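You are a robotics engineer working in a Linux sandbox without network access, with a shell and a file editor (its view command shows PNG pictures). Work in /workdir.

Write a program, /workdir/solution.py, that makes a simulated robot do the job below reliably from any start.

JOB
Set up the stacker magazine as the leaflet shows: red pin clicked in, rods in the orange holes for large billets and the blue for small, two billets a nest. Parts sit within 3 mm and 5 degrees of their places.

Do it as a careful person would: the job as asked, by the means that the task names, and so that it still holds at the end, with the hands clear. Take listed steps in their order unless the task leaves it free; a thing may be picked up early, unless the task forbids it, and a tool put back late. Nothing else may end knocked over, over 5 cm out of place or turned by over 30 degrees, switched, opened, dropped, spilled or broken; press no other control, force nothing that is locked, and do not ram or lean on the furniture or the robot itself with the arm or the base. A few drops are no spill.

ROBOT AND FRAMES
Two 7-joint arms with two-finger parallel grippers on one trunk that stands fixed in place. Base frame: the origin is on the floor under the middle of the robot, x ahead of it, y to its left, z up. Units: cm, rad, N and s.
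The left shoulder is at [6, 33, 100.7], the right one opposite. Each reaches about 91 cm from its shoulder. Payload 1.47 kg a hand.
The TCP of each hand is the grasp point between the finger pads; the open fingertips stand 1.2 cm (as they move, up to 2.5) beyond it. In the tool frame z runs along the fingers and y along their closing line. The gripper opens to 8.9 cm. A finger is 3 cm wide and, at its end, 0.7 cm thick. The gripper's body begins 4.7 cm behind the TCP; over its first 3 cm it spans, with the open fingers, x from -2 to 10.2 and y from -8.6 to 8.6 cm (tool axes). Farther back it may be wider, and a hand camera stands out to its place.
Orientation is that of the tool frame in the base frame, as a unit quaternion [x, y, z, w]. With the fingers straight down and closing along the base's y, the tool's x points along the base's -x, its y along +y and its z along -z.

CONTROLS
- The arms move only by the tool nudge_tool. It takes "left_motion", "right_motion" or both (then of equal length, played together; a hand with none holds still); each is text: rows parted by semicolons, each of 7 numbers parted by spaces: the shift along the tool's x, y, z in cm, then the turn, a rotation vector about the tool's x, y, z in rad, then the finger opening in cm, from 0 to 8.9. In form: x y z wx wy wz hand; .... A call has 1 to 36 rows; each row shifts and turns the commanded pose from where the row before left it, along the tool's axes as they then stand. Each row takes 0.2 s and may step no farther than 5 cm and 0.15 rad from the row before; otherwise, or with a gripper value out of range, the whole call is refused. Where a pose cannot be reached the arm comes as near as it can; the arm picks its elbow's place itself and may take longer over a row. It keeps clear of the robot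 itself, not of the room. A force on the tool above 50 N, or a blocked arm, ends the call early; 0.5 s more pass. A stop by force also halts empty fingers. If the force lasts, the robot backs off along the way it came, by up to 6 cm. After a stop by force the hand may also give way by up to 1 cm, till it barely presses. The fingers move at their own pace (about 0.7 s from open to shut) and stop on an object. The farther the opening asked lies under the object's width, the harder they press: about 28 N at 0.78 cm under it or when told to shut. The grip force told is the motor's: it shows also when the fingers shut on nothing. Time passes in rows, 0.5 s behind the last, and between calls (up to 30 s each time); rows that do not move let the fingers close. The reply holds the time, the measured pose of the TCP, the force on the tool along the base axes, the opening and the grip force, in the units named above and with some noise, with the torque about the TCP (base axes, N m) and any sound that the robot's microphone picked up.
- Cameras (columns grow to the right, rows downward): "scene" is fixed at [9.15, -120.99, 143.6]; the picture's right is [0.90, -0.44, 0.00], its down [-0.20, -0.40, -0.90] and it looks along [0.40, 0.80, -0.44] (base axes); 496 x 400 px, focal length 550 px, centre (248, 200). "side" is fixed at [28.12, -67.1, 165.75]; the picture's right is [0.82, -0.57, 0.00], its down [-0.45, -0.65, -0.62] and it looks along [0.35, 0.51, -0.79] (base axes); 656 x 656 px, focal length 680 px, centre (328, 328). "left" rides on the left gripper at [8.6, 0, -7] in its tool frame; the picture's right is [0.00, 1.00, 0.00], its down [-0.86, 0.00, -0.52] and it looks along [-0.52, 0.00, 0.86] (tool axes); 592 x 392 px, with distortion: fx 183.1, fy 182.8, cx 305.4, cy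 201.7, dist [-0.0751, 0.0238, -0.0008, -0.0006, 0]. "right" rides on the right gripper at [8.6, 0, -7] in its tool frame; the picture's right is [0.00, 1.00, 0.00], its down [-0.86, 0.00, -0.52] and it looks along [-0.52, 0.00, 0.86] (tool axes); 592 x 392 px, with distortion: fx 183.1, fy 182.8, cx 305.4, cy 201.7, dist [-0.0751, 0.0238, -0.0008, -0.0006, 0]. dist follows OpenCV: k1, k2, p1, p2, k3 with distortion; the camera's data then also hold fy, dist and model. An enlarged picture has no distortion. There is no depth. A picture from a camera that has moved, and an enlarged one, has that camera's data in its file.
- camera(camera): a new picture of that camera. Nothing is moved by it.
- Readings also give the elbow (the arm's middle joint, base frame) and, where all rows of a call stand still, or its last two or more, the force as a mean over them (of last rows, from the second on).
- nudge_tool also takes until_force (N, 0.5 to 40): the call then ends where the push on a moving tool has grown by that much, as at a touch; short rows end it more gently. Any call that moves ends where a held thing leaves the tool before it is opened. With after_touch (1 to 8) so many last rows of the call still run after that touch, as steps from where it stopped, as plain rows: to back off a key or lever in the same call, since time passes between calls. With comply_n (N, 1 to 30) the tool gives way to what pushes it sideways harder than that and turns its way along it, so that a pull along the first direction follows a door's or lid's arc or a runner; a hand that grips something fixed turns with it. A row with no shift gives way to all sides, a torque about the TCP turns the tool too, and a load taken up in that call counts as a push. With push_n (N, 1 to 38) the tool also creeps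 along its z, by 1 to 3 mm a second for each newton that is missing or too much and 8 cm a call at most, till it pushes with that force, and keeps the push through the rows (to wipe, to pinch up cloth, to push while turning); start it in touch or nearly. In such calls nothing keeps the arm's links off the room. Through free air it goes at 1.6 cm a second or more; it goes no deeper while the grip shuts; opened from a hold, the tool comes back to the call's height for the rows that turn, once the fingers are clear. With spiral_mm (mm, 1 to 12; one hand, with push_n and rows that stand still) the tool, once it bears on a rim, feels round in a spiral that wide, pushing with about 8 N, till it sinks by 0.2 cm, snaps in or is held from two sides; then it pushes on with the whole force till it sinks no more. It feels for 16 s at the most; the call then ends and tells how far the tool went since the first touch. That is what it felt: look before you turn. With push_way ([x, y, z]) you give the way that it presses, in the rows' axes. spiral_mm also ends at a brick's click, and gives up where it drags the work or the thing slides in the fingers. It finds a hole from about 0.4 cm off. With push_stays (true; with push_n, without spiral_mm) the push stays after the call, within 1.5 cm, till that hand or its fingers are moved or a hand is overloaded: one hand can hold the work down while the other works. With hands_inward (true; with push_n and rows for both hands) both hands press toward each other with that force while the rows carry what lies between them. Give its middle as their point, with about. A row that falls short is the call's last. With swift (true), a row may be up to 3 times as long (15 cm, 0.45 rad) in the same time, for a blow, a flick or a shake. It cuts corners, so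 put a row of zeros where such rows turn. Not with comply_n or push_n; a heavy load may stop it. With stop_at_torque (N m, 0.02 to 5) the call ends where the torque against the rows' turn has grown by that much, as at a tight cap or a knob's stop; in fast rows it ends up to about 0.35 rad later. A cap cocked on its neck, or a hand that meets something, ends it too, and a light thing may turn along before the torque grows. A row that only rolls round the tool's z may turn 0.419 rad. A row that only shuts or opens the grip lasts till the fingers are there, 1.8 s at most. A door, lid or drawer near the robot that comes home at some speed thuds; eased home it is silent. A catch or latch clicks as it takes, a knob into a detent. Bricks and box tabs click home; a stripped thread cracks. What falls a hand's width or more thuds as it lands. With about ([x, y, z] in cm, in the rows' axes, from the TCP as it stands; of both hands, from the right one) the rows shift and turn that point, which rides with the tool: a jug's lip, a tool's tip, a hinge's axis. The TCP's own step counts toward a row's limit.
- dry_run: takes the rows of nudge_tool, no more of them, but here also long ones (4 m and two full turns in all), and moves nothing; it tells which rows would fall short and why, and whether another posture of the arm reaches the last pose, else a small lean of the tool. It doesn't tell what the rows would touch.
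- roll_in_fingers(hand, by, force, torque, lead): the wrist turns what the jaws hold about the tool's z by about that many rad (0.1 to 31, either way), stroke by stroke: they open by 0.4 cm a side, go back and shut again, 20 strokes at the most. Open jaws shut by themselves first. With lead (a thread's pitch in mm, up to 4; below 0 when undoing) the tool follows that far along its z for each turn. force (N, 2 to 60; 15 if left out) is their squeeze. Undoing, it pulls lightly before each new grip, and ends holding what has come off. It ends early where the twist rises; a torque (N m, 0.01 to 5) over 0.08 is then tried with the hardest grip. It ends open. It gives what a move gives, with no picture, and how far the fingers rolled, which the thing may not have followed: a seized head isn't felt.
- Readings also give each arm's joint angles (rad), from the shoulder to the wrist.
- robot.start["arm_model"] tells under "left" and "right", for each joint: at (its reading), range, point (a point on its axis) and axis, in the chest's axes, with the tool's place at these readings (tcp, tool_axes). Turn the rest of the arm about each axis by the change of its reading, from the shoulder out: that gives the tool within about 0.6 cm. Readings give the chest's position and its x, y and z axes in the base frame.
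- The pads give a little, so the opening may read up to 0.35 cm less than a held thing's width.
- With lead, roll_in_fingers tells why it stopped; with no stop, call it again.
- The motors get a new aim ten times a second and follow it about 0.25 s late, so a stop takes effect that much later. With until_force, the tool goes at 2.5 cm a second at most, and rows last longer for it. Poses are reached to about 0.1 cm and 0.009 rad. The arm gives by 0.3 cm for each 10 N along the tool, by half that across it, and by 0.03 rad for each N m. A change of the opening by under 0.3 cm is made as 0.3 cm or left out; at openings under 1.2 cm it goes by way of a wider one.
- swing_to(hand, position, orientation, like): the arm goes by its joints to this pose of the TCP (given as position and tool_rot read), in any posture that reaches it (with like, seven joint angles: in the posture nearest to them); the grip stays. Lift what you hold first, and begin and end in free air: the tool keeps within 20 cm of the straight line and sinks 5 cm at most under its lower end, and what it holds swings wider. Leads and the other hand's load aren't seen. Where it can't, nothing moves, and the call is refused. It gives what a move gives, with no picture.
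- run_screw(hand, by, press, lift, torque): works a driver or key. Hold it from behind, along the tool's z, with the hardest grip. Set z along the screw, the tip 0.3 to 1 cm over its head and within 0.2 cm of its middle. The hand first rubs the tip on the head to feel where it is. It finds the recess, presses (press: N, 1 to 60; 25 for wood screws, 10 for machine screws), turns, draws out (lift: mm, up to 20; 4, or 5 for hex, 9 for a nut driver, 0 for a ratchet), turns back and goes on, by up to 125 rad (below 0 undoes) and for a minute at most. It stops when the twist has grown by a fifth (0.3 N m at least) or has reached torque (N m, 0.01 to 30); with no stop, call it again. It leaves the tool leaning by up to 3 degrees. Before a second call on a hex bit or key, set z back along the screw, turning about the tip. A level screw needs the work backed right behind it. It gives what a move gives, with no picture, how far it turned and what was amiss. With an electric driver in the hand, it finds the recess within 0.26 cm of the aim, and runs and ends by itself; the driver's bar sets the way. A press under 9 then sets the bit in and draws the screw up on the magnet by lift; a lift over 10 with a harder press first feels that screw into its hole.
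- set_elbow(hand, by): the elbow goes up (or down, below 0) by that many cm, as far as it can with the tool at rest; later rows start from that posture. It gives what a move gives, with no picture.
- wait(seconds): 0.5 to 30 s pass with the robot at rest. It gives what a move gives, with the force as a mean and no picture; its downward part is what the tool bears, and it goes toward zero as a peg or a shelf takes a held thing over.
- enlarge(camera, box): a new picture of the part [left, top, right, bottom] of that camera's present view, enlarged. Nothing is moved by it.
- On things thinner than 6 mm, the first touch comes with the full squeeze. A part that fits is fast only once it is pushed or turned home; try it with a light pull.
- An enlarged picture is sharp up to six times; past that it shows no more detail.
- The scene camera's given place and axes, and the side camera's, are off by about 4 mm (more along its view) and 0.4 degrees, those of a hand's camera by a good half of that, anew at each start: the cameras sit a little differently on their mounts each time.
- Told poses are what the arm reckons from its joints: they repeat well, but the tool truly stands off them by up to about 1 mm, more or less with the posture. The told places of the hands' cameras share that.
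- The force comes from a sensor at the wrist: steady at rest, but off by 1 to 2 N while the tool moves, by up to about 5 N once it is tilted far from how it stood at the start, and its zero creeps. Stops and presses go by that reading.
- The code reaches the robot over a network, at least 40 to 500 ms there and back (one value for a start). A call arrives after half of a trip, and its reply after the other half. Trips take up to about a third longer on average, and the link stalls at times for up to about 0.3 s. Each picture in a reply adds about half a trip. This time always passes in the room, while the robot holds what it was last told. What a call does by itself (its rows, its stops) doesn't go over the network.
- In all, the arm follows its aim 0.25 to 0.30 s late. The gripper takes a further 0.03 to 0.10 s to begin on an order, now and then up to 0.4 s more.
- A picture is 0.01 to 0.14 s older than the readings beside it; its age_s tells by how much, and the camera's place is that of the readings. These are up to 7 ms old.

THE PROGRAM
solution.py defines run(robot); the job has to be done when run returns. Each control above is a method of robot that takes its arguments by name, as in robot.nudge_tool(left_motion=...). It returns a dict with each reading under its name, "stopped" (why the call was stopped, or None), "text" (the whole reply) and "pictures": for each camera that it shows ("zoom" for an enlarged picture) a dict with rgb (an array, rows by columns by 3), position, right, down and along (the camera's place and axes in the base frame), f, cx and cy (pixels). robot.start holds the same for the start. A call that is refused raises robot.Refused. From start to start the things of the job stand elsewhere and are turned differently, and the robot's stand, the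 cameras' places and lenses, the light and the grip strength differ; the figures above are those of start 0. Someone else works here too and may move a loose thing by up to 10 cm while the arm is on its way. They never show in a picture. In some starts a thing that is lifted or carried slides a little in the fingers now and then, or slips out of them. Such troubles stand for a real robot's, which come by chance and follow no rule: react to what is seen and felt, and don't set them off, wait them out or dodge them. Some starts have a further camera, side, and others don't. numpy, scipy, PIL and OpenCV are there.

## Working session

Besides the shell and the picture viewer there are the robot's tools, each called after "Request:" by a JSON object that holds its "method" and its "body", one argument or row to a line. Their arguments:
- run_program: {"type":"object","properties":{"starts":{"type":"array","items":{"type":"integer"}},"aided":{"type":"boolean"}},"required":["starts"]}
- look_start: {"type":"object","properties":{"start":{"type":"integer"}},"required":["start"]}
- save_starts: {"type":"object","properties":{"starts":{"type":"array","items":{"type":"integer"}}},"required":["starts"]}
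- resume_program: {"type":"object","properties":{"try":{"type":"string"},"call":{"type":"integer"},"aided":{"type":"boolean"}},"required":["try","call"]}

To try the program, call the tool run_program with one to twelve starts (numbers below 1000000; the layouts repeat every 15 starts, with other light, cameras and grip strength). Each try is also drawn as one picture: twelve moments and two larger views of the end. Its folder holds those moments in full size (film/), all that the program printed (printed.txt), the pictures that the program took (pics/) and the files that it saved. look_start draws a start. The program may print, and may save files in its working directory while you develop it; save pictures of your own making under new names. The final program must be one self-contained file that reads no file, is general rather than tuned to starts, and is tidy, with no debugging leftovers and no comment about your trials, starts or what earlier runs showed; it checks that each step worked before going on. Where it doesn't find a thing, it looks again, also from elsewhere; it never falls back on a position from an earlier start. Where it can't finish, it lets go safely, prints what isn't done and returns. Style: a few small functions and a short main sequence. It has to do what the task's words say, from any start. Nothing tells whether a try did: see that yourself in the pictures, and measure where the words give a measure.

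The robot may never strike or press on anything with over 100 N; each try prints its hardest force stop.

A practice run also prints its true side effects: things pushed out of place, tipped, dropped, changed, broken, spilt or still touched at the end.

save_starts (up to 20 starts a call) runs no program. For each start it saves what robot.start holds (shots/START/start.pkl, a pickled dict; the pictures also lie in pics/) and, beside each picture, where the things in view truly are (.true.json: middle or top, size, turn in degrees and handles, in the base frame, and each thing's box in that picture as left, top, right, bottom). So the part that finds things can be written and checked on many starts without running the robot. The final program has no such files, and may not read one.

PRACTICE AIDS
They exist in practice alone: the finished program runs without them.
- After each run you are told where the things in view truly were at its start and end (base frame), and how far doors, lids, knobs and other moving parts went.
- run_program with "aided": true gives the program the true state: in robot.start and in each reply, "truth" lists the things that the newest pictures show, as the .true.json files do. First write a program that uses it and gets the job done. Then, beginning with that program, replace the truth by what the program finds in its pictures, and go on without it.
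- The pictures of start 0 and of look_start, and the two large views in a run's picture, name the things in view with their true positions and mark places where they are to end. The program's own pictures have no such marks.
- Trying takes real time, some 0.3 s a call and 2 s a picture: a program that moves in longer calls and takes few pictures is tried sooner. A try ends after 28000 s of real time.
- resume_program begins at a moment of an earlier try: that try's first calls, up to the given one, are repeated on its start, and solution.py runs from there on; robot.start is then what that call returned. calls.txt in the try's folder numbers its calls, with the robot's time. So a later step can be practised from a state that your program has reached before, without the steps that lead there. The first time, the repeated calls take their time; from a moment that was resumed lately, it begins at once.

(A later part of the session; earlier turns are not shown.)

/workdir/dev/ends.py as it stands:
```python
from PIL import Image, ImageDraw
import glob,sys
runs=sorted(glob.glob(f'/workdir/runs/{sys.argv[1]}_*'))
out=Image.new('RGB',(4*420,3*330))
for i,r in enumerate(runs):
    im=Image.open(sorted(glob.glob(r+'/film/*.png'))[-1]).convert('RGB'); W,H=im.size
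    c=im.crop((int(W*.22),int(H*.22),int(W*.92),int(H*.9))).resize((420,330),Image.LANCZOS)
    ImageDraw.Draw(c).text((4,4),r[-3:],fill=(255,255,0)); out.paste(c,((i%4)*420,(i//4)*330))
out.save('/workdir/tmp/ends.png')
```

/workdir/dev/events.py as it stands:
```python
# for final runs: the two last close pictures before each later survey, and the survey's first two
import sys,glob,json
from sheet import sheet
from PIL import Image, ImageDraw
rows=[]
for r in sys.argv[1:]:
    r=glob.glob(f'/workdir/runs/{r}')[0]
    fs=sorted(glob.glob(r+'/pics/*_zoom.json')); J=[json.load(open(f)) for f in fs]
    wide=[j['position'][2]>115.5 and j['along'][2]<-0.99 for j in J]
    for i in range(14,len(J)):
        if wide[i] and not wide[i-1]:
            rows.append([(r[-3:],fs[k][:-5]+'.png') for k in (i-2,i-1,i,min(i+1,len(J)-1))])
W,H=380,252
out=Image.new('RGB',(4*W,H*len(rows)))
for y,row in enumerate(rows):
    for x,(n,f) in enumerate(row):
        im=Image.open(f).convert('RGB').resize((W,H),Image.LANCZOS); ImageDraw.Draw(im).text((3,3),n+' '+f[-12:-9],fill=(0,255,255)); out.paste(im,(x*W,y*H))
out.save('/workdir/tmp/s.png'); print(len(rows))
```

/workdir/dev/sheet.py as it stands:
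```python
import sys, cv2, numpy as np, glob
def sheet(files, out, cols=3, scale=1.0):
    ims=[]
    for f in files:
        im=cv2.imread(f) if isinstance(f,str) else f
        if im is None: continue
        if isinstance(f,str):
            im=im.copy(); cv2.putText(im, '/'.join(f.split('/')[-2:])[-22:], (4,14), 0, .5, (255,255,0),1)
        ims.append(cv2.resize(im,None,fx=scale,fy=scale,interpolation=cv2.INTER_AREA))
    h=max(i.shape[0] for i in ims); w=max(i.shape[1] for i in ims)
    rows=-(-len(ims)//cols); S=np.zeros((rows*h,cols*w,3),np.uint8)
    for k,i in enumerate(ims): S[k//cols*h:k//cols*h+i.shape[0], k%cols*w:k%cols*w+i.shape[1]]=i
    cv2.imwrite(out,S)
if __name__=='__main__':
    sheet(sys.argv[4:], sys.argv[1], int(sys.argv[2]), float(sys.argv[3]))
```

View /workdir/tmp/ends.png

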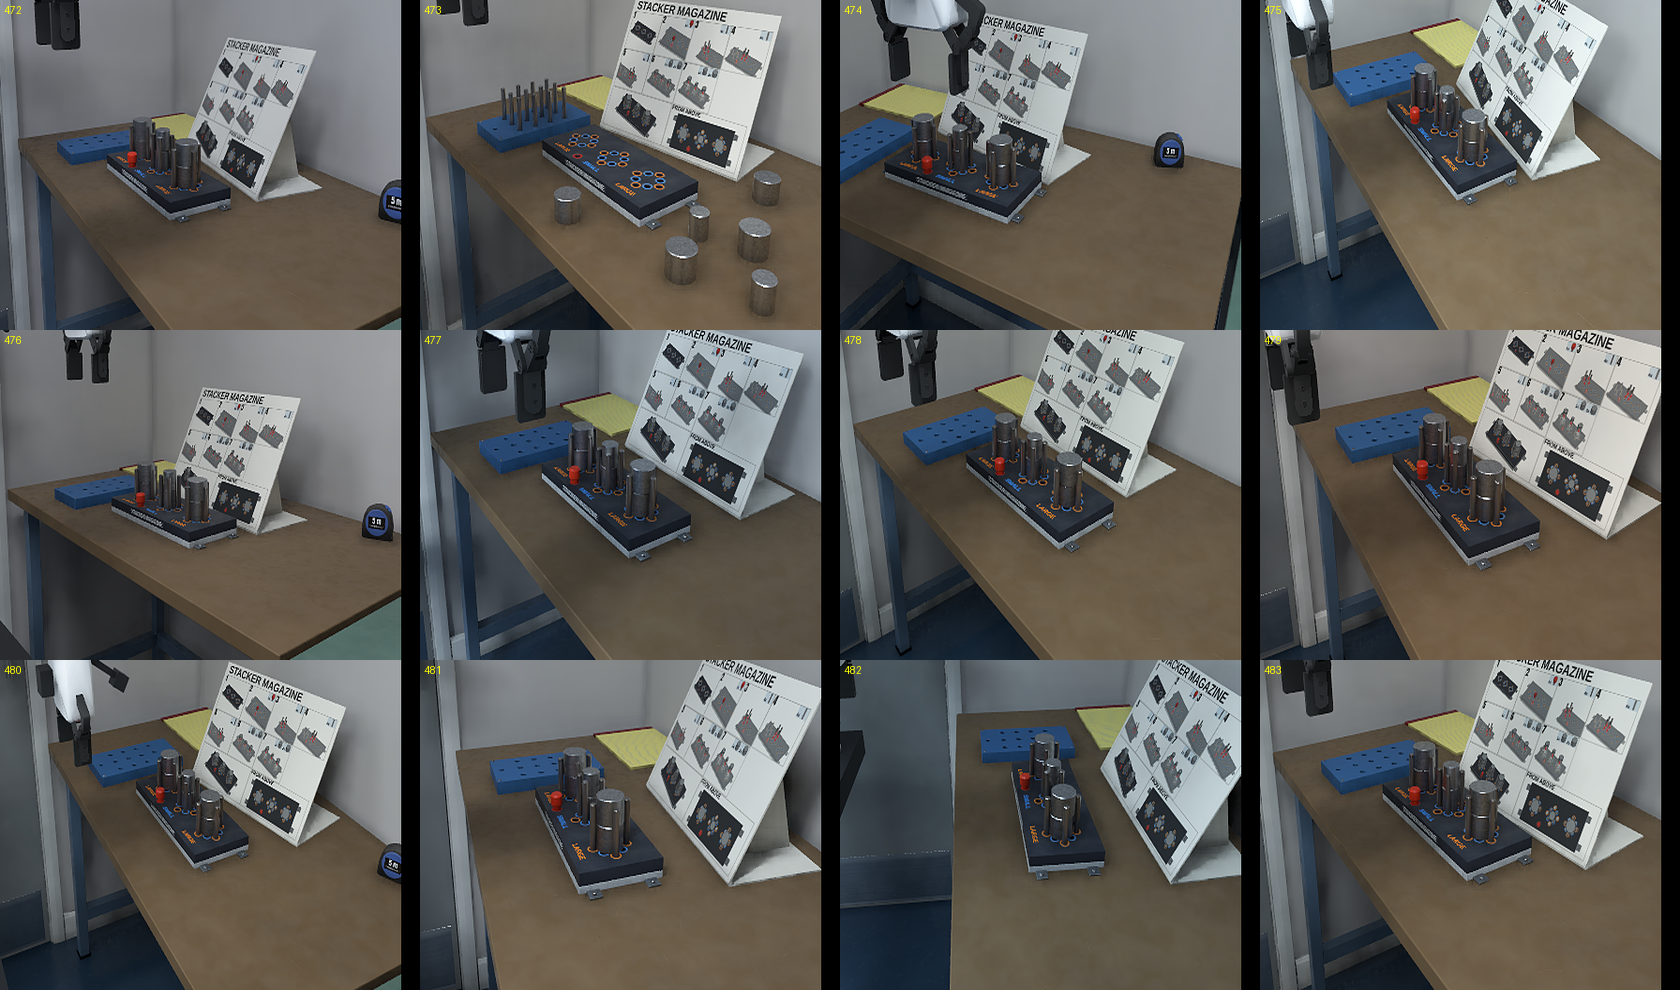

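Request:
{"method": "run_program", "body": {
  "starts": [484,485,486,487,488,489,490,491,492,493,494,496],
  "aided": false
}}

```text
start 484: the program ran to its end; ended at 693 s after 480 calls; force stops 0; side effects: none; picture: runs/058_start484/film.png
truly, at the start (base frame, cm): guide rod middle [63.1, 28.6, 78.9], turned -90.0 degrees; guide rod middle [63.1, 24.0, 78.9], turned -90.0 degrees; guide rod middle [63.1, 19.4, 78.9], turned -90.0 degrees; guide rod middle [67.7, 28.6, 78.9], turned -90.0 degrees; guide rod middle [67.7, 24.0, 78.9], turned -90.0 degrees; guide rod middle [67.7, 19.4, 78.9], turned -90.0 degrees; guide rod middle [72.3, 28.6, 78.9], turned -90.0 degrees; guide rod middle [72.3, 24.0, 78.9], turned -90.0 degrees; guide rod middle [72.3, 19.4, 78.9], turned -90.0 degrees; guide rod middle [76.9, 28.6, 78.9], turned -90.0 degrees; guide rod middle [76.9, 24.0, 78.9], turned -90.0 degrees; guide rod middle [76.9, 19.4, 78.9], turned -90.0 degrees; large billet middle [66.4, -34.3, 76.0], turned 16.0 degrees; small billet middle [78.3, -42.3, 76.0], turned -99.0 degrees; large billet middle [55.7, -25.0, 76.0], turned -178.0 degrees; large billet middle [60.0, -42.1, 76.0], turned 174.0 degrees
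truly, at the end (base frame, cm): guide rod middle [75.3, -20.1, 79.7], turned -120.0 degrees; guide rod middle [72.0, -16.7, 79.7], turned -122.0 degrees; guide rod middle [72.0, -23.3, 79.7], turned -121.0 degrees; guide rod middle [73.8, -10.3, 79.7], turned -90.0 degrees; guide rod middle [70.2, -10.3, 79.7], turned -90.0 degrees; guide rod middle [68.7, -20.0, 79.7], turned -112.0 degrees; guide rod middle [72.0, -0.3, 79.7], turned -113.0 degrees; guide rod middle [73.8, -6.7, 79.7], turned -112.0 degrees; guide rod middle [70.2, -6.7, 79.7], turned -82.0 degrees; guide rod middle [75.3, 2.9, 79.7], turned -104.0 degrees; guide rod middle [72.0, 6.3, 79.7], turned -105.0 degrees; guide rod middle [68.7, 3.0, 79.7], turned -105.0 degrees; large billet middle [71.9, 3.0, 79.2], turned 57.0 degrees; small billet middle [72.0, -8.5, 79.2], turned -92.0 degrees; large billet middle [71.9, -20.0, 79.2], turned -144.0 degrees; large billet middle [71.9, 2.9, 83.2], turned -134.0 degrees

start 485: the program ran to its end; ended at 831 s after 495 calls; force stops 0; side effects: none; picture: runs/058_start485/film.png
truly, at the start (base frame, cm): guide rod middle [63.1, 33.6, 78.9], turned -90.0 degrees; guide rod middle [63.1, 29.0, 78.9], turned -90.0 degrees; guide rod middle [63.1, 24.4, 78.9], turned -90.0 degrees; guide rod middle [67.7, 33.6, 78.9], turned -90.0 degrees; guide rod middle [67.7, 29.0, 78.9], turned -90.0 degrees; guide rod middle [67.7, 24.4, 78.9], turned -90.0 degrees; guide rod middle [72.3, 33.6, 78.9], turned -90.0 degrees; guide rod middle [72.3, 29.0, 78.9], turned -90.0 degrees; guide rod middle [72.3, 24.4, 78.9], turned -90.0 degrees; guide rod middle [76.9, 33.6, 78.9], turned -90.0 degrees; guide rod middle [76.9, 29.0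, 78.9], turned -90.0 degrees; guide rod middle [76.9, 24.4, 78.9], turned -90.0 degrees; large billet middle [69.2, -43.9, 76.0], turned -52.0 degrees; small billet middle [58.2, -37.0, 76.0], turned -14.0 degrees; large billet middle [58.7, -18.6, 76.0], turned -57.0 degrees; large billet middle [84.1, -29.2, 76.0], turned -123.0 degrees
truly, at the end (base frame, cm): guide rod middle [70.2, -1.8, 79.7], turned -82.0 degrees; guide rod middle [75.3, -15.0, 79.7], turned -119.0 degrees; guide rod middle [72.0, -18.4, 79.7], turned -122.0 degrees; guide rod middle [73.8, -1.7, 79.7], turned -127.0 degrees; guide rod middle [72.0, -11.7, 79.7], turned -124.0 degrees; guide rod middle [68.6, -15.0, 79.7], turned -120.0 degrees; guide rod middle [72.0, 11.3, 79.7], turned -90.0 degrees; guide rod middle [73.8, -5.3, 79.7], turned -90.0 degrees; guide rod middle [70.2, -5.3, 79.7], turned -82.0 degrees; guide rod middle [75.3, 8.0, 79.7], turned -105.0 degrees; guide rod middle [72.0, 4.7, 79.7], turned -105.0 degrees; guide rod middle [68.7, 8.0, 79.7], turned -104.0 degrees; large billet middle [71.8, -15.0, 79.2], turned 5.0 degrees; small billet middle [72.0, -3.6, 83.2], turned -12.0 degrees; large billet middle [71.8, 7.9, 79.2], turned -36.0 degrees; large billet middle [72.0, 8.0, 83.2], turned -78.0 degrees

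start 486: the program ran to its end; ended at 739 s after 513 calls; force stops 0; side effects: none; picture: runs/058_start486/film.png
truly, at the start (base frame, cm): guide rod middle [63.1, 33.6, 78.9], turned -90.0 degrees; guide rod middle [63.1, 29.0, 78.9], turned -90.0 degrees; guide rod middle [63.1, 24.4, 78.9], turned -90.0 degrees; guide rod middle [67.7, 33.6, 78.9], turned -90.0 degrees; guide rod middle [67.7, 29.0, 78.9], turned -90.0 degrees; guide rod middle [67.7, 24.4, 78.9], turned -90.0 degrees; guide rod middle [72.3, 33.6, 78.9], turned -90.0 degrees; guide rod middle [72.3, 29.0, 78.9], turned -90.0 degrees; guide rod middle [72.3, 24.4, 78.9], turned -90.0 degrees; guide rod middle [76.9, 33.6, 78.9], turned -90.0 degrees; guide rod middle [76.9, 29.0, 78.9], turned -90.0 degrees; guide rod middle [76.9, 24.4, 78.9], turned -90.0 degrees; large billet middle [58.0, -39.0, 76.0], turned -158.0 degrees; small billet middle [70.0, -52.6, 76.0], turned 138.0 degrees; large billet middle [77.0, -39.4, 76.0], turned 51.0 degrees; large billet middle [58.1, -54.2, 76.0], turned 42.0 degrees
truly, at the end (base frame, cm): guide rod middle [75.3, -15.0, 79.7], turned -120.0 degrees; guide rod middle [72.0, -11.7, 79.7], turned -124.0 degrees; guide rod middle [72.0, -18.3, 79.7], turned -120.0 degrees; guide rod middle [73.8, -1.8, 79.7], turned -111.0 degrees; guide rod middle [70.2, -5.3, 79.7], turned -81.0 degrees; guide rod middle [68.7, -15.0, 79.7], turned -120.0 degrees; guide rod middle [72.0, 4.6, 79.7], turned -105.0 degrees; guide rod middle [73.8, -5.3, 79.7], turned -81.0 degrees; guide rod middle [70.2, -1.8, 79.7], turned -79.0 degrees; guide rod middle [75.3, 8.0, 79.7], turned -97.0 degrees; guide rod middle [72.0, 11.3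, 79.7], turned -91.0 degrees; guide rod middle [68.7, 8.0, 79.7], turned -101.0 degrees; large billet middle [71.8, -15.1, 79.2], turned -99.0 degrees; small billet middle [71.9, -3.6, 79.2], turned 146.0 degrees; large billet middle [72.0, 7.8, 83.2], turned 102.0 degrees; large billet middle [72.0, 8.0, 79.2], turned 110.0 degrees
Looking again: a large billet has been moved

start 487: the program ran to its end; ended at 695 s after 478 calls; force stops 0; side effects: none; picture: runs/058_start487/film.png
truly, at the start (base frame, cm): guide rod middle [63.1, 48.6, 78.9], turned -90.0 degrees; guide rod middle [63.1, 44.0, 78.9], turned -90.0 degrees; guide rod middle [63.1, 39.4, 78.9], turned -90.0 degrees; guide rod middle [67.7, 48.6, 78.9], turned -90.0 degrees; guide rod middle [67.7, 44.0, 78.9], turned -90.0 degrees; guide rod middle [67.7, 39.4, 78.9], turned -90.0 degrees; guide rod middle [72.3, 48.6, 78.9], turned -90.0 degrees; guide rod middle [72.3, 44.0, 78.9], turned -90.0 degrees; guide rod middle [72.3, 39.4, 78.9], turned -90.0 degrees; guide rod middle [76.9, 48.6, 78.9], turned -90.0 degrees; guide rod middle [76.9, 44.0, 78.9], turned -90.0 degrees; guide rod middle [76.9, 39.4, 78.9], turned -90.0 degrees; large billet middle [79.2, -39.2, 76.0], turned 87.0 degrees; small billet middle [63.2, -22.8, 76.0], turned 29.0 degrees; large billet middle [68.0, -13.9, 76.0], turned -47.0 degrees; large billet middle [54.9, 12.4, 76.0], turned -15.0 degrees
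truly, at the end (base frame, cm): guide rod middle [70.2, 13.3, 79.7], turned -83.0 degrees; guide rod middle [72.0, 3.3, 79.7], turned -104.0 degrees; guide rod middle [68.7, 0.0, 79.7], turned -127.0 degrees; guide rod middle [68.7, 23.0, 79.7], turned -90.0 degrees; guide rod middle [75.3, 0.0, 79.7], turned -105.0 degrees; guide rod middle [72.0, -3.4, 79.7], turned -128.0 degrees; guide rod middle [72.0, 19.7, 79.7], turned -98.0 degrees; guide rod middle [73.8, 13.3, 79.7], turned -98.0 degrees; guide rod middle [70.2, 9.7, 79.7], turned -101.0 degrees; guide rod middle [75.3, 23.0, 79.7], turned -90.0 degrees; guide rod middle [72.0, 26.4, 79.7], turned -81.0 degrees; guide rod middle [73.8, 9.7, 79.7], turned -98.0 degrees; large billet middle [72.1, 0.0, 83.2], turned 140.0 degrees; small billet middle [72.0, 11.5, 79.2], turned 82.0 degrees; large billet middle [72.1, 23.0, 79.2], turned -58.0 degrees; large billet middle [71.9, 0.0, 79.2], turned -34.0 degrees

start 488: the program ran to its end; ended at 834 s after 551 calls; force stops 0; side effects: none; picture: runs/058_start488/film.png
truly, at the start (base frame, cm): guide rod middle [63.1, 18.6, 78.9], turned -90.0 degrees; guide rod middle [63.1, 14.0, 78.9], turned -90.0 degrees; guide rod middle [63.1, 9.4, 78.9], turned -90.0 degrees; guide rod middle [67.7, 18.6, 78.9], turned -90.0 degrees; guide rod middle [67.7, 14.0, 78.9], turned -90.0 degrees; guide rod middle [67.7, 9.4, 78.9], turned -90.0 degrees; guide rod middle [72.3, 18.6, 78.9], turned -90.0 degrees; guide rod middle [72.3, 14.0, 78.9], turned -90.0 degrees; guide rod middle [72.3, 9.4, 78.9], turned -90.0 degrees; guide rod middle [76.9, 18.6, 78.9], turned -90.0 degrees; guide rod middle [76.9, 14.0, 78.9], turned -90.0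 degrees; guide rod middle [76.9, 9.4, 78.9], turned -90.0 degrees; large billet middle [75.1, -53.4, 76.0], turned 14.0 degrees; small billet middle [65.8, -61.5, 76.0], turned -157.0 degrees; large billet middle [91.2, -44.9, 76.0], turned -176.0 degrees; large billet middle [61.2, -49.5, 76.0], turned 27.0 degrees
truly, at the end (base frame, cm): guide rod middle [72.0, -33.3, 79.7], turned -125.0 degrees; guide rod middle [72.0, -26.7, 79.7], turned -142.0 degrees; guide rod middle [75.3, -30.0, 79.7], turned -149.0 degrees; guide rod middle [68.6, -30.0, 79.7], turned -127.0 degrees; guide rod middle [70.2, -20.3, 79.7], turned -105.0 degrees; guide rod middle [73.8, -20.3, 79.7], turned -24.0 degrees; guide rod middle [72.0, -10.4, 79.7], turned -110.0 degrees; guide rod middle [70.2, -16.8, 79.7], turned -103.0 degrees; guide rod middle [73.8, -16.8, 79.7], turned -89.0 degrees; guide rod middle [75.3, -7.0, 79.7], turned -112.0 degrees; guide rod middle [72.0, -3.7, 79.7], turned -111.0 degrees; guide rod middle [68.7, -7.0, 79.7], turned -105.0 degrees; large billet middle [71.9, -29.9, 79.2], turned 76.0 degrees; small billet middle [72.0, -18.5, 83.2], turned -136.0 degrees; large billet middle [72.0, -30.1, 83.2], turned -130.0 degrees; large billet middle [72.0, -7.0, 83.2], turned 87.0 degrees

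start 489: the program ran to its end; ended at 989 s after 520 calls; force stops 0; side effects: none; picture: runs/058_start489/film.png
truly, at the start (base frame, cm): guide rod middle [63.1, 28.6, 78.9], turned -90.0 degrees; guide rod middle [63.1, 24.0, 78.9], turned -90.0 degrees; guide rod middle [63.1, 19.4, 78.9], turned -90.0 degrees; guide rod middle [67.7, 28.6, 78.9], turned -90.0 degrees; guide rod middle [67.7, 24.0, 78.9], turned -90.0 degrees; guide rod middle [67.7, 19.4, 78.9], turned -90.0 degrees; guide rod middle [72.3, 28.6, 78.9], turned -90.0 degrees; guide rod middle [72.3, 24.0, 78.9], turned -90.0 degrees; guide rod middle [72.3, 19.4, 78.9], turned -90.0 degrees; guide rod middle [76.9, 28.6, 78.9], turned -90.0 degrees; guide rod middle [76.9, 24.0, 78.9], turned -90.0 degrees; guide rod middle [76.9, 19.4, 78.9], turned -90.0 degrees; large billet middle [75.9, -41.3, 76.0], turned 119.0 degrees; small billet middle [77.7, -59.9, 76.0], turned 115.0 degrees; large billet middle [55.6, -35.2, 76.0], turned 175.0 degrees; large billet middle [85.3, -40.2, 76.0], turned 75.0 degrees
truly, at the end (base frame, cm): guide rod middle [75.3, -20.0, 79.7], turned -112.0 degrees; guide rod middle [72.0, -16.7, 79.7], turned -121.0 degrees; guide rod middle [72.0, -23.3, 79.7], turned -124.0 degrees; guide rod middle [73.8, -10.3, 79.7], turned -90.0 degrees; guide rod middle [70.2, -10.3, 79.7], turned -91.0 degrees; guide rod middle [68.7, -20.0, 79.7], turned -113.0 degrees; guide rod middle [72.0, -0.3, 79.7], turned -111.0 degrees; guide rod middle [73.8, -6.7, 79.7], turned -112.0 degrees; guide rod middle [70.3, -6.7, 79.7], turned -83.0 degrees; guide rod middle [75.4, 3.0, 79.7], turned -105.0 degrees; guide rod middle [72.0, 6.3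, 79.7], turned -102.0 degrees; guide rod middle [68.7, 3.0, 79.7], turned -101.0 degrees; large billet middle [71.9, 3.1, 79.2], turned 168.0 degrees; small billet middle [72.0, -8.5, 83.2], turned 138.0 degrees; large billet middle [71.9, 3.0, 83.2], turned -141.0 degrees; large billet middle [71.8, -20.1, 79.2], turned 123.0 degrees
Looking again: a pin has been moved

start 490: the program ran to its end; ended at 870 s after 577 calls; force stops 0; side effects: none; picture: runs/058_start490/film.png
truly, at the start (base frame, cm): guide rod middle [63.1, 28.6, 78.9], turned -90.0 degrees; guide rod middle [63.1, 24.0, 78.9], turned -90.0 degrees; guide rod middle [63.1, 19.4, 78.9], turned -90.0 degrees; guide rod middle [67.7, 28.6, 78.9], turned -90.0 degrees; guide rod middle [67.7, 24.0, 78.9], turned -90.0 degrees; guide rod middle [67.7, 19.4, 78.9], turned -90.0 degrees; guide rod middle [72.3, 28.6, 78.9], turned -90.0 degrees; guide rod middle [72.3, 24.0, 78.9], turned -90.0 degrees; guide rod middle [72.3, 19.4, 78.9], turned -90.0 degrees; guide rod middle [76.9, 28.6, 78.9], turned -90.0 degrees; guide rod middle [76.9, 24.0, 78.9], turned -90.0 degrees; guide rod middle [76.9, 19.4, 78.9], turned -90.0 degrees; large billet middle [56.6, -20.0, 76.0], turned -178.0 degrees; small billet middle [76.1, -52.7, 76.0], turned 62.0 degrees; large billet middle [83.9, -41.2, 76.0], turned 2.0 degrees; large billet middle [61.9, -56.4, 76.0], turned 105.0 degrees
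truly, at the end (base frame, cm): guide rod middle [75.3, -20.0, 79.7], turned -110.0 degrees; guide rod middle [72.0, -16.7, 79.7], turned -122.0 degrees; guide rod middle [72.0, -23.4, 79.7], turned -110.0 degrees; guide rod middle [73.8, -6.8, 79.7], turned -113.0 degrees; guide rod middle [70.2, -10.3, 79.7], turned -92.0 degrees; guide rod middle [68.7, -20.0, 79.7], turned -114.0 degrees; guide rod middle [72.0, -0.3, 79.7], turned -116.0 degrees; guide rod middle [73.8, -10.3, 79.7], turned -91.0 degrees; guide rod middle [70.2, -6.8, 79.7], turned -80.0 degrees; guide rod middle [75.3, 3.0, 79.7], turned -105.0 degrees; guide rod middle [72.0, 6.3, 79.7], turned -105.0 degrees; guide rod middle [68.7, 3.0, 79.7], turned -105.0 degrees; large billet middle [72.0, 2.9, 83.2], turned -147.0 degrees; small billet middle [71.9, -8.4, 79.2], turned 74.0 degrees; large billet middle [71.9, -20.1, 83.2], turned 56.0 degrees; large billet middle [72.1, -20.0, 79.2], turned 169.0 degrees

start 491: the program ran to its end; ended at 831 s after 514 calls; force stops 0; side effects: none; picture: runs/058_start491/film.png
truly, at the start (base frame, cm): guide rod middle [63.1, 28.6, 78.9], turned -90.0 degrees; guide rod middle [63.1, 24.0, 78.9], turned -90.0 degrees; guide rod middle [63.1, 19.4, 78.9], turned -90.0 degrees; guide rod middle [67.7, 28.6, 78.9], turned -90.0 degrees; guide rod middle [67.7, 24.0, 78.9], turned -90.0 degrees; guide rod middle [67.7, 19.4, 78.9], turned -90.0 degrees; guide rod middle [72.3, 28.6, 78.9], turned -90.0 degrees; guide rod middle [72.3, 24.0, 78.9], turned -90.0 degrees; guide rod middle [72.3, 19.4, 78.9], turned -90.0 degrees; guide rod middle [76.9, 28.6, 78.9], turned -90.0 degrees; guide rod middle [76.9, 24.0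, 78.9], turned -90.0 degrees; guide rod middle [76.9, 19.4, 78.9], turned -90.0 degrees; large billet middle [72.1, -35.2, 76.0], turned 87.0 degrees; small billet middle [58.6, -44.5, 76.0], turned 9.0 degrees; large billet middle [61.2, -52.8, 76.0], turned 70.0 degrees; large billet middle [84.6, -54.4, 76.0], turned -79.0 degrees
truly, at the end (base frame, cm): guide rod middle [75.3, -20.1, 79.7], turned -120.0 degrees; guide rod middle [72.0, -16.7, 79.7], turned -120.0 degrees; guide rod middle [72.0, -23.3, 79.7], turned -112.0 degrees; guide rod middle [73.8, -10.3, 79.7], turned -90.0 degrees; guide rod middle [70.2, -10.3, 79.7], turned -90.0 degrees; guide rod middle [68.6, -20.0, 79.7], turned -112.0 degrees; guide rod middle [72.0, -0.4, 79.7], turned -115.0 degrees; guide rod middle [73.8, -6.8, 79.7], turned -113.0 degrees; guide rod middle [70.2, -6.7, 79.7], turned -75.0 degrees; guide rod middle [75.3, 3.0, 79.7], turned -105.0 degrees; guide rod middle [72.0, 6.3, 79.7], turned -101.0 degrees; guide rod middle [68.7, 3.0, 79.7], turned -103.0 degrees; large billet middle [71.8, 3.0, 79.2], turned 125.0 degrees; small billet middle [72.0, -8.4, 83.2], turned 28.0 degrees; large billet middle [71.9, -20.1, 79.2], turned 140.0 degrees; large billet middle [71.9, -20.1, 83.2], turned -18.0 degrees

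start 492: the program ran to its end; ended at 841 s after 491 calls; force stops 0; side effects: none; picture: runs/058_start492/film.png
truly, at the start (base frame, cm): guide rod middle [63.1, 38.6, 78.9], turned -90.0 degrees; guide rod middle [63.1, 34.0, 78.9], turned -90.0 degrees; guide rod middle [63.1, 29.4, 78.9], turned -90.0 degrees; guide rod middle [67.7, 38.6, 78.9], turned -90.0 degrees; guide rod middle [67.7, 34.0, 78.9], turned -90.0 degrees; guide rod middle [67.7, 29.4, 78.9], turned -90.0 degrees; guide rod middle [72.3, 38.6, 78.9], turned -90.0 degrees; guide rod middle [72.3, 34.0, 78.9], turned -90.0 degrees; guide rod middle [72.3, 29.4, 78.9], turned -90.0 degrees; guide rod middle [76.9, 38.6, 78.9], turned -90.0 degrees; guide rod middle [76.9, 34.0, 78.9], turned -90.0 degrees; guide rod middle [76.9, 29.4, 78.9], turned -90.0 degrees; large billet middle [74.4, -36.6, 76.0], turned -109.0 degrees; small billet middle [88.6, -27.0, 76.0], turned -49.0 degrees; large billet middle [86.2, -3.5, 76.0], turned 138.0 degrees; large billet middle [49.5, -30.3, 76.0], turned 94.0 degrees
truly, at the end (base frame, cm): guide rod middle [75.3, -10.1, 79.7], turned -112.0 degrees; guide rod middle [72.0, -6.7, 79.7], turned -112.0 degrees; guide rod middle [68.7, -10.0, 79.7], turned -124.0 degrees; guide rod middle [73.8, -0.3, 79.7], turned -83.0 degrees; guide rod middle [70.2, 3.3, 79.7], turned -80.0 degrees; guide rod middle [72.0, -13.3, 79.7], turned -125.0 degrees; guide rod middle [72.0, 9.6, 79.7], turned -102.0 degrees; guide rod middle [73.8, 3.3, 79.7], turned -101.0 degrees; guide rod middle [70.2, -0.3, 79.7], turned -91.0 degrees; guide rod middle [75.3, 13.0, 79.7], turned -96.0 degrees; guide rod middle [72.0, 16.3, 79.7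], turned -101.0 degrees; guide rod middle [68.7, 13.0, 79.7], turned -104.0 degrees; large billet middle [71.9, 13.0, 83.2], turned -64.0 degrees; small billet middle [72.0, 1.4, 83.2], turned -56.0 degrees; large billet middle [71.9, -10.0, 83.2], turned 167.0 degrees; large billet middle [71.9, -10.1, 79.2], turned 101.0 degrees

start 493: the program ran to its end; ended at 877 s after 547 calls; force stops 0; side effects: none; picture: runs/058_start493/film.png
truly, at the start (base frame, cm): guide rod middle [63.1, 23.6, 78.9], turned -90.0 degrees; guide rod middle [63.1, 19.0, 78.9], turned -90.0 degrees; guide rod middle [63.1, 14.4, 78.9], turned -90.0 degrees; guide rod middle [67.7, 23.6, 78.9], turned -90.0 degrees; guide rod middle [67.7, 19.0, 78.9], turned -90.0 degrees; guide rod middle [67.7, 14.4, 78.9], turned -90.0 degrees; guide rod middle [72.3, 23.6, 78.9], turned -90.0 degrees; guide rod middle [72.3, 19.0, 78.9], turned -90.0 degrees; guide rod middle [72.3, 14.4, 78.9], turned -90.0 degrees; guide rod middle [76.9, 23.6, 78.9], turned -90.0 degrees; guide rod middle [76.9, 19.0, 78.9], turned -90.0 degrees; guide rod middle [76.9, 14.4, 78.9], turned -90.0 degrees; large billet middle [84.3, -42.8, 76.0], turned -78.0 degrees; small billet middle [56.2, -21.8, 76.0], turned 51.0 degrees; large billet middle [56.2, -40.1, 76.0], turned 173.0 degrees; large billet middle [71.7, -42.8, 76.0], turned 121.0 degrees
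truly, at the end (base frame, cm): guide rod middle [72.0, -21.7, 79.7], turned -120.0 degrees; guide rod middle [72.0, -28.4, 79.7], turned -113.0 degrees; guide rod middle [75.3, -25.1, 79.7], turned -143.0 degrees; guide rod middle [70.2, -11.8, 79.7], turned -98.0 degrees; guide rod middle [68.7, -25.0, 79.7], turned -120.0 degrees; guide rod middle [73.8, -15.3, 79.7], turned -29.0 degrees; guide rod middle [72.0, -5.4, 79.7], turned -113.0 degrees; guide rod middle [73.8, -11.7, 79.7], turned -105.0 degrees; guide rod middle [70.2, -15.3, 79.7], turned -81.0 degrees; guide rod middle [75.3, -2.0, 79.7], turned -113.0 degrees; guide rod middle [72.0, 1.3, 79.7], turned -105.0 degrees; guide rod middle [68.7, -2.0, 79.7], turned -105.0 degrees; large billet middle [71.9, -2.0, 79.2], turned -28.0 degrees; small billet middle [72.0, -13.6, 83.2], turned 33.0 degrees; large billet middle [71.9, -25.1, 79.2], turned -134.0 degrees; large billet middle [72.0, -2.0, 83.2], turned 172.0 degrees

start 494: the program ran to its end; ended at 850 s after 490 calls; force stops 0; side effects: none; picture: runs/058_start494/film.png
truly, at the start (base frame, cm): guide rod middle [63.1, 33.6, 78.9], turned -90.0 degrees; guide rod middle [63.1, 29.0, 78.9], turned -90.0 degrees; guide rod middle [63.1, 24.4, 78.9], turned -90.0 degrees; guide rod middle [67.7, 33.6, 78.9], turned -90.0 degrees; guide rod middle [67.7, 29.0, 78.9], turned -90.0 degrees; guide rod middle [67.7, 24.4, 78.9], turned -90.0 degrees; guide rod middle [72.3, 33.6, 78.9], turned -90.0 degrees; guide rod middle [72.3, 29.0, 78.9], turned -90.0 degrees; guide rod middle [72.3, 24.4, 78.9], turned -90.0 degrees; guide rod middle [76.9, 33.6, 78.9], turned -90.0 degrees; guide rod middle [76.9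, 29.0, 78.9], turned -90.0 degrees; guide rod middle [76.9, 24.4, 78.9], turned -90.0 degrees; large billet middle [61.4, -28.6, 76.0], turned 88.0 degrees; small billet middle [53.0, -35.5, 76.0], turned 5.0 degrees; large billet middle [67.5, -38.2, 76.0], turned -89.0 degrees; large billet middle [71.3, -47.5, 76.0], turned 111.0 degrees
truly, at the end (base frame, cm): guide rod middle [70.2, -5.3, 79.7], turned -83.0 degrees; guide rod middle [75.3, -15.1, 79.7], turned -120.0 degrees; guide rod middle [72.0, -18.3, 79.7], turned -120.0 degrees; guide rod middle [73.8, -1.7, 79.7], turned -112.0 degrees; guide rod middle [72.0, -11.7, 79.7], turned -121.0 degrees; guide rod middle [68.6, -15.0, 79.7], turned -121.0 degrees; guide rod middle [72.0, 11.3, 79.7], turned -101.0 degrees; guide rod middle [73.8, -5.3, 79.7], turned -90.0 degrees; guide rod middle [70.2, -1.8, 79.7], turned -80.0 degrees; guide rod middle [75.3, 8.0, 79.7], turned -105.0 degrees; guide rod middle [72.0, 4.7, 79.7], turned -105.0 degrees; guide rod middle [68.7, 8.0, 79.7], turned -101.0 degrees; large billet middle [72.0, -15.0, 83.2], turned 124.0 degrees; small billet middle [72.0, -3.6, 83.2], turned 10.0 degrees; large billet middle [71.9, 8.0, 83.2], turned -36.0 degrees; large billet middle [71.9, 7.9, 79.2], turned 170.0 degrees

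start 496: the program ran to its end; ended at 958 s after 514 calls; force stops 0; side effects: none; picture: runs/058_start496/film.png
truly, at the start (base frame, cm): guide rod middle [63.1, 28.6, 78.9], turned -90.0 degrees; guide rod middle [63.1, 24.0, 78.9], turned -90.0 degrees; guide rod middle [63.1, 19.4, 78.9], turned -90.0 degrees; guide rod middle [67.7, 28.6, 78.9], turned -90.0 degrees; guide rod middle [67.7, 24.0, 78.9], turned -90.0 degrees; guide rod middle [67.7, 19.4, 78.9], turned -90.0 degrees; guide rod middle [72.3, 28.6, 78.9], turned -90.0 degrees; guide rod middle [72.3, 24.0, 78.9], turned -90.0 degrees; guide rod middle [72.3, 19.4, 78.9], turned -90.0 degrees; guide rod middle [76.9, 28.6, 78.9], turned -90.0 degrees; guide rod middle [76.9, 24.0, 78.9], turned -90.0 degrees; guide rod middle [76.9, 19.4, 78.9], turned -90.0 degrees; large billet middle [83.4, -45.8, 76.0], turned 48.0 degrees; small billet middle [72.1, -52.2, 76.0], turned 49.0 degrees; large billet middle [55.2, -19.1, 76.0], turned -25.0 degrees; large billet middle [69.0, -42.0, 76.0], turned -150.0 degrees
truly, at the end (base frame, cm): guide rod middle [73.8, -10.3, 79.7], turned -80.0 degrees; guide rod middle [72.0, -16.7, 79.7], turned -124.0 degrees; guide rod middle [75.3, -20.0, 79.7], turned -124.0 degrees; guide rod middle [73.8, -6.8, 79.7], turned -113.0 degrees; guide rod middle [72.0, -23.4, 79.7], turned -123.0 degrees; guide rod middle [68.7, -20.1, 79.7], turned -112.0 degrees; guide rod middle [72.0, -0.4, 79.7], turned -112.0 degrees; guide rod middle [70.2, -6.7, 79.7], turned -76.0 degrees; guide rod middle [70.2, -10.3, 79.7], turned -82.0 degrees; guide rod middle [75.4, 3.0, 79.7], turned -104.0 degrees; guide rod middle [72.0, 6.3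, 79.7], turned -105.0 degrees; guide rod middle [68.7, 3.0, 79.7], turned -105.0 degrees; large billet middle [72.0, 2.9, 83.2], turned 101.0 degrees; small billet middle [71.9, -8.6, 79.2], turned 57.0 degrees; large billet middle [72.0, -20.1, 79.2], turned 10.0 degrees; large billet middle [71.8, 2.9, 79.2], turned -101.0 degrees
```

```bash
cd /workdir && python dev/ends.py 058 && (cd dev && python events.py '058_start489' '058_start486'); cmp solution.py tmp/solution_v13_final.py && echo same; for d in runs/058_*; do echo "$d: $(tr '\n' '|' < $d/printed.txt)"; done
```

```text
2
same
runs/058_start484: 
runs/058_start485: 
runs/058_start486: Looking again: a large billet has been moved|
runs/058_start487: 
runs/058_start488: 
runs/058_start489: Looking again: a pin has been moved|
runs/058_start490: 
runs/058_start491: 
runs/058_start492: 
runs/058_start493: 
runs/058_start494: 
runs/058_start496: 
```

View /workdir/tmp/ends.png

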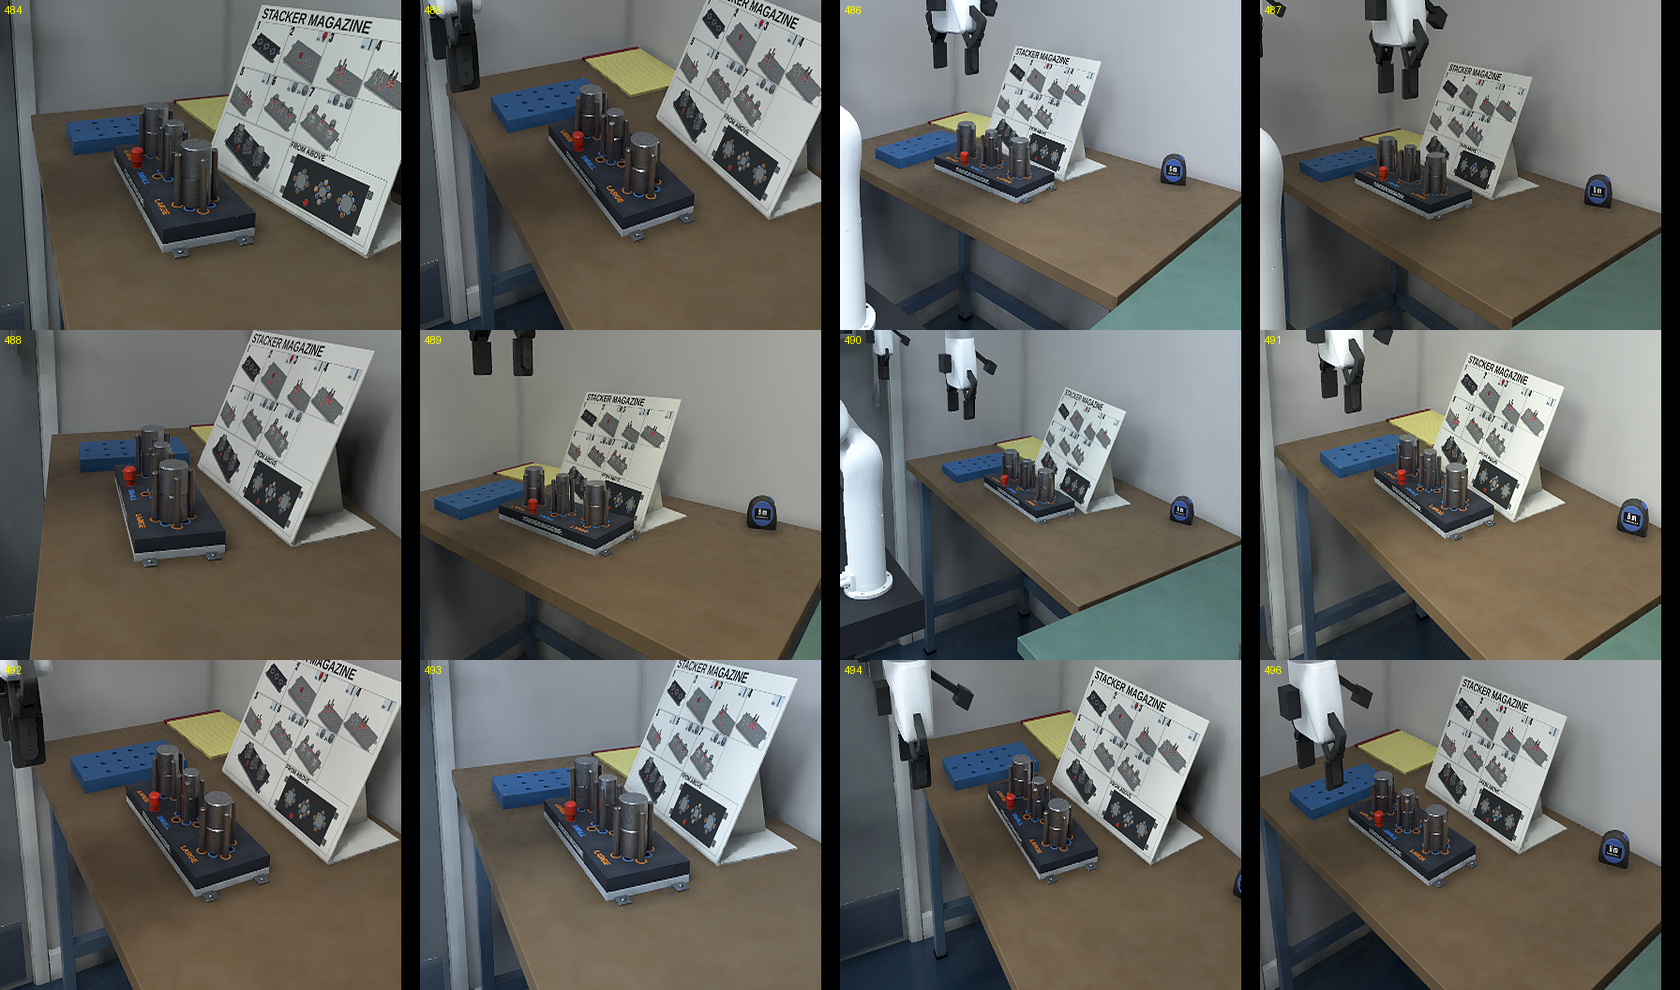

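View /workdir/tmp/s.png

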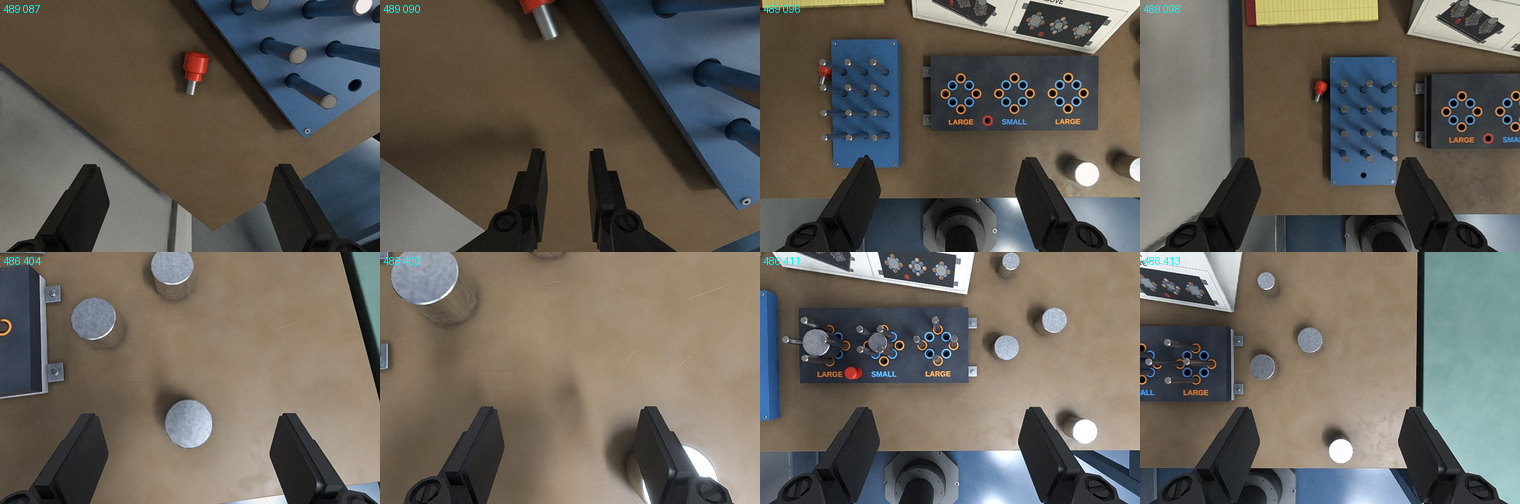

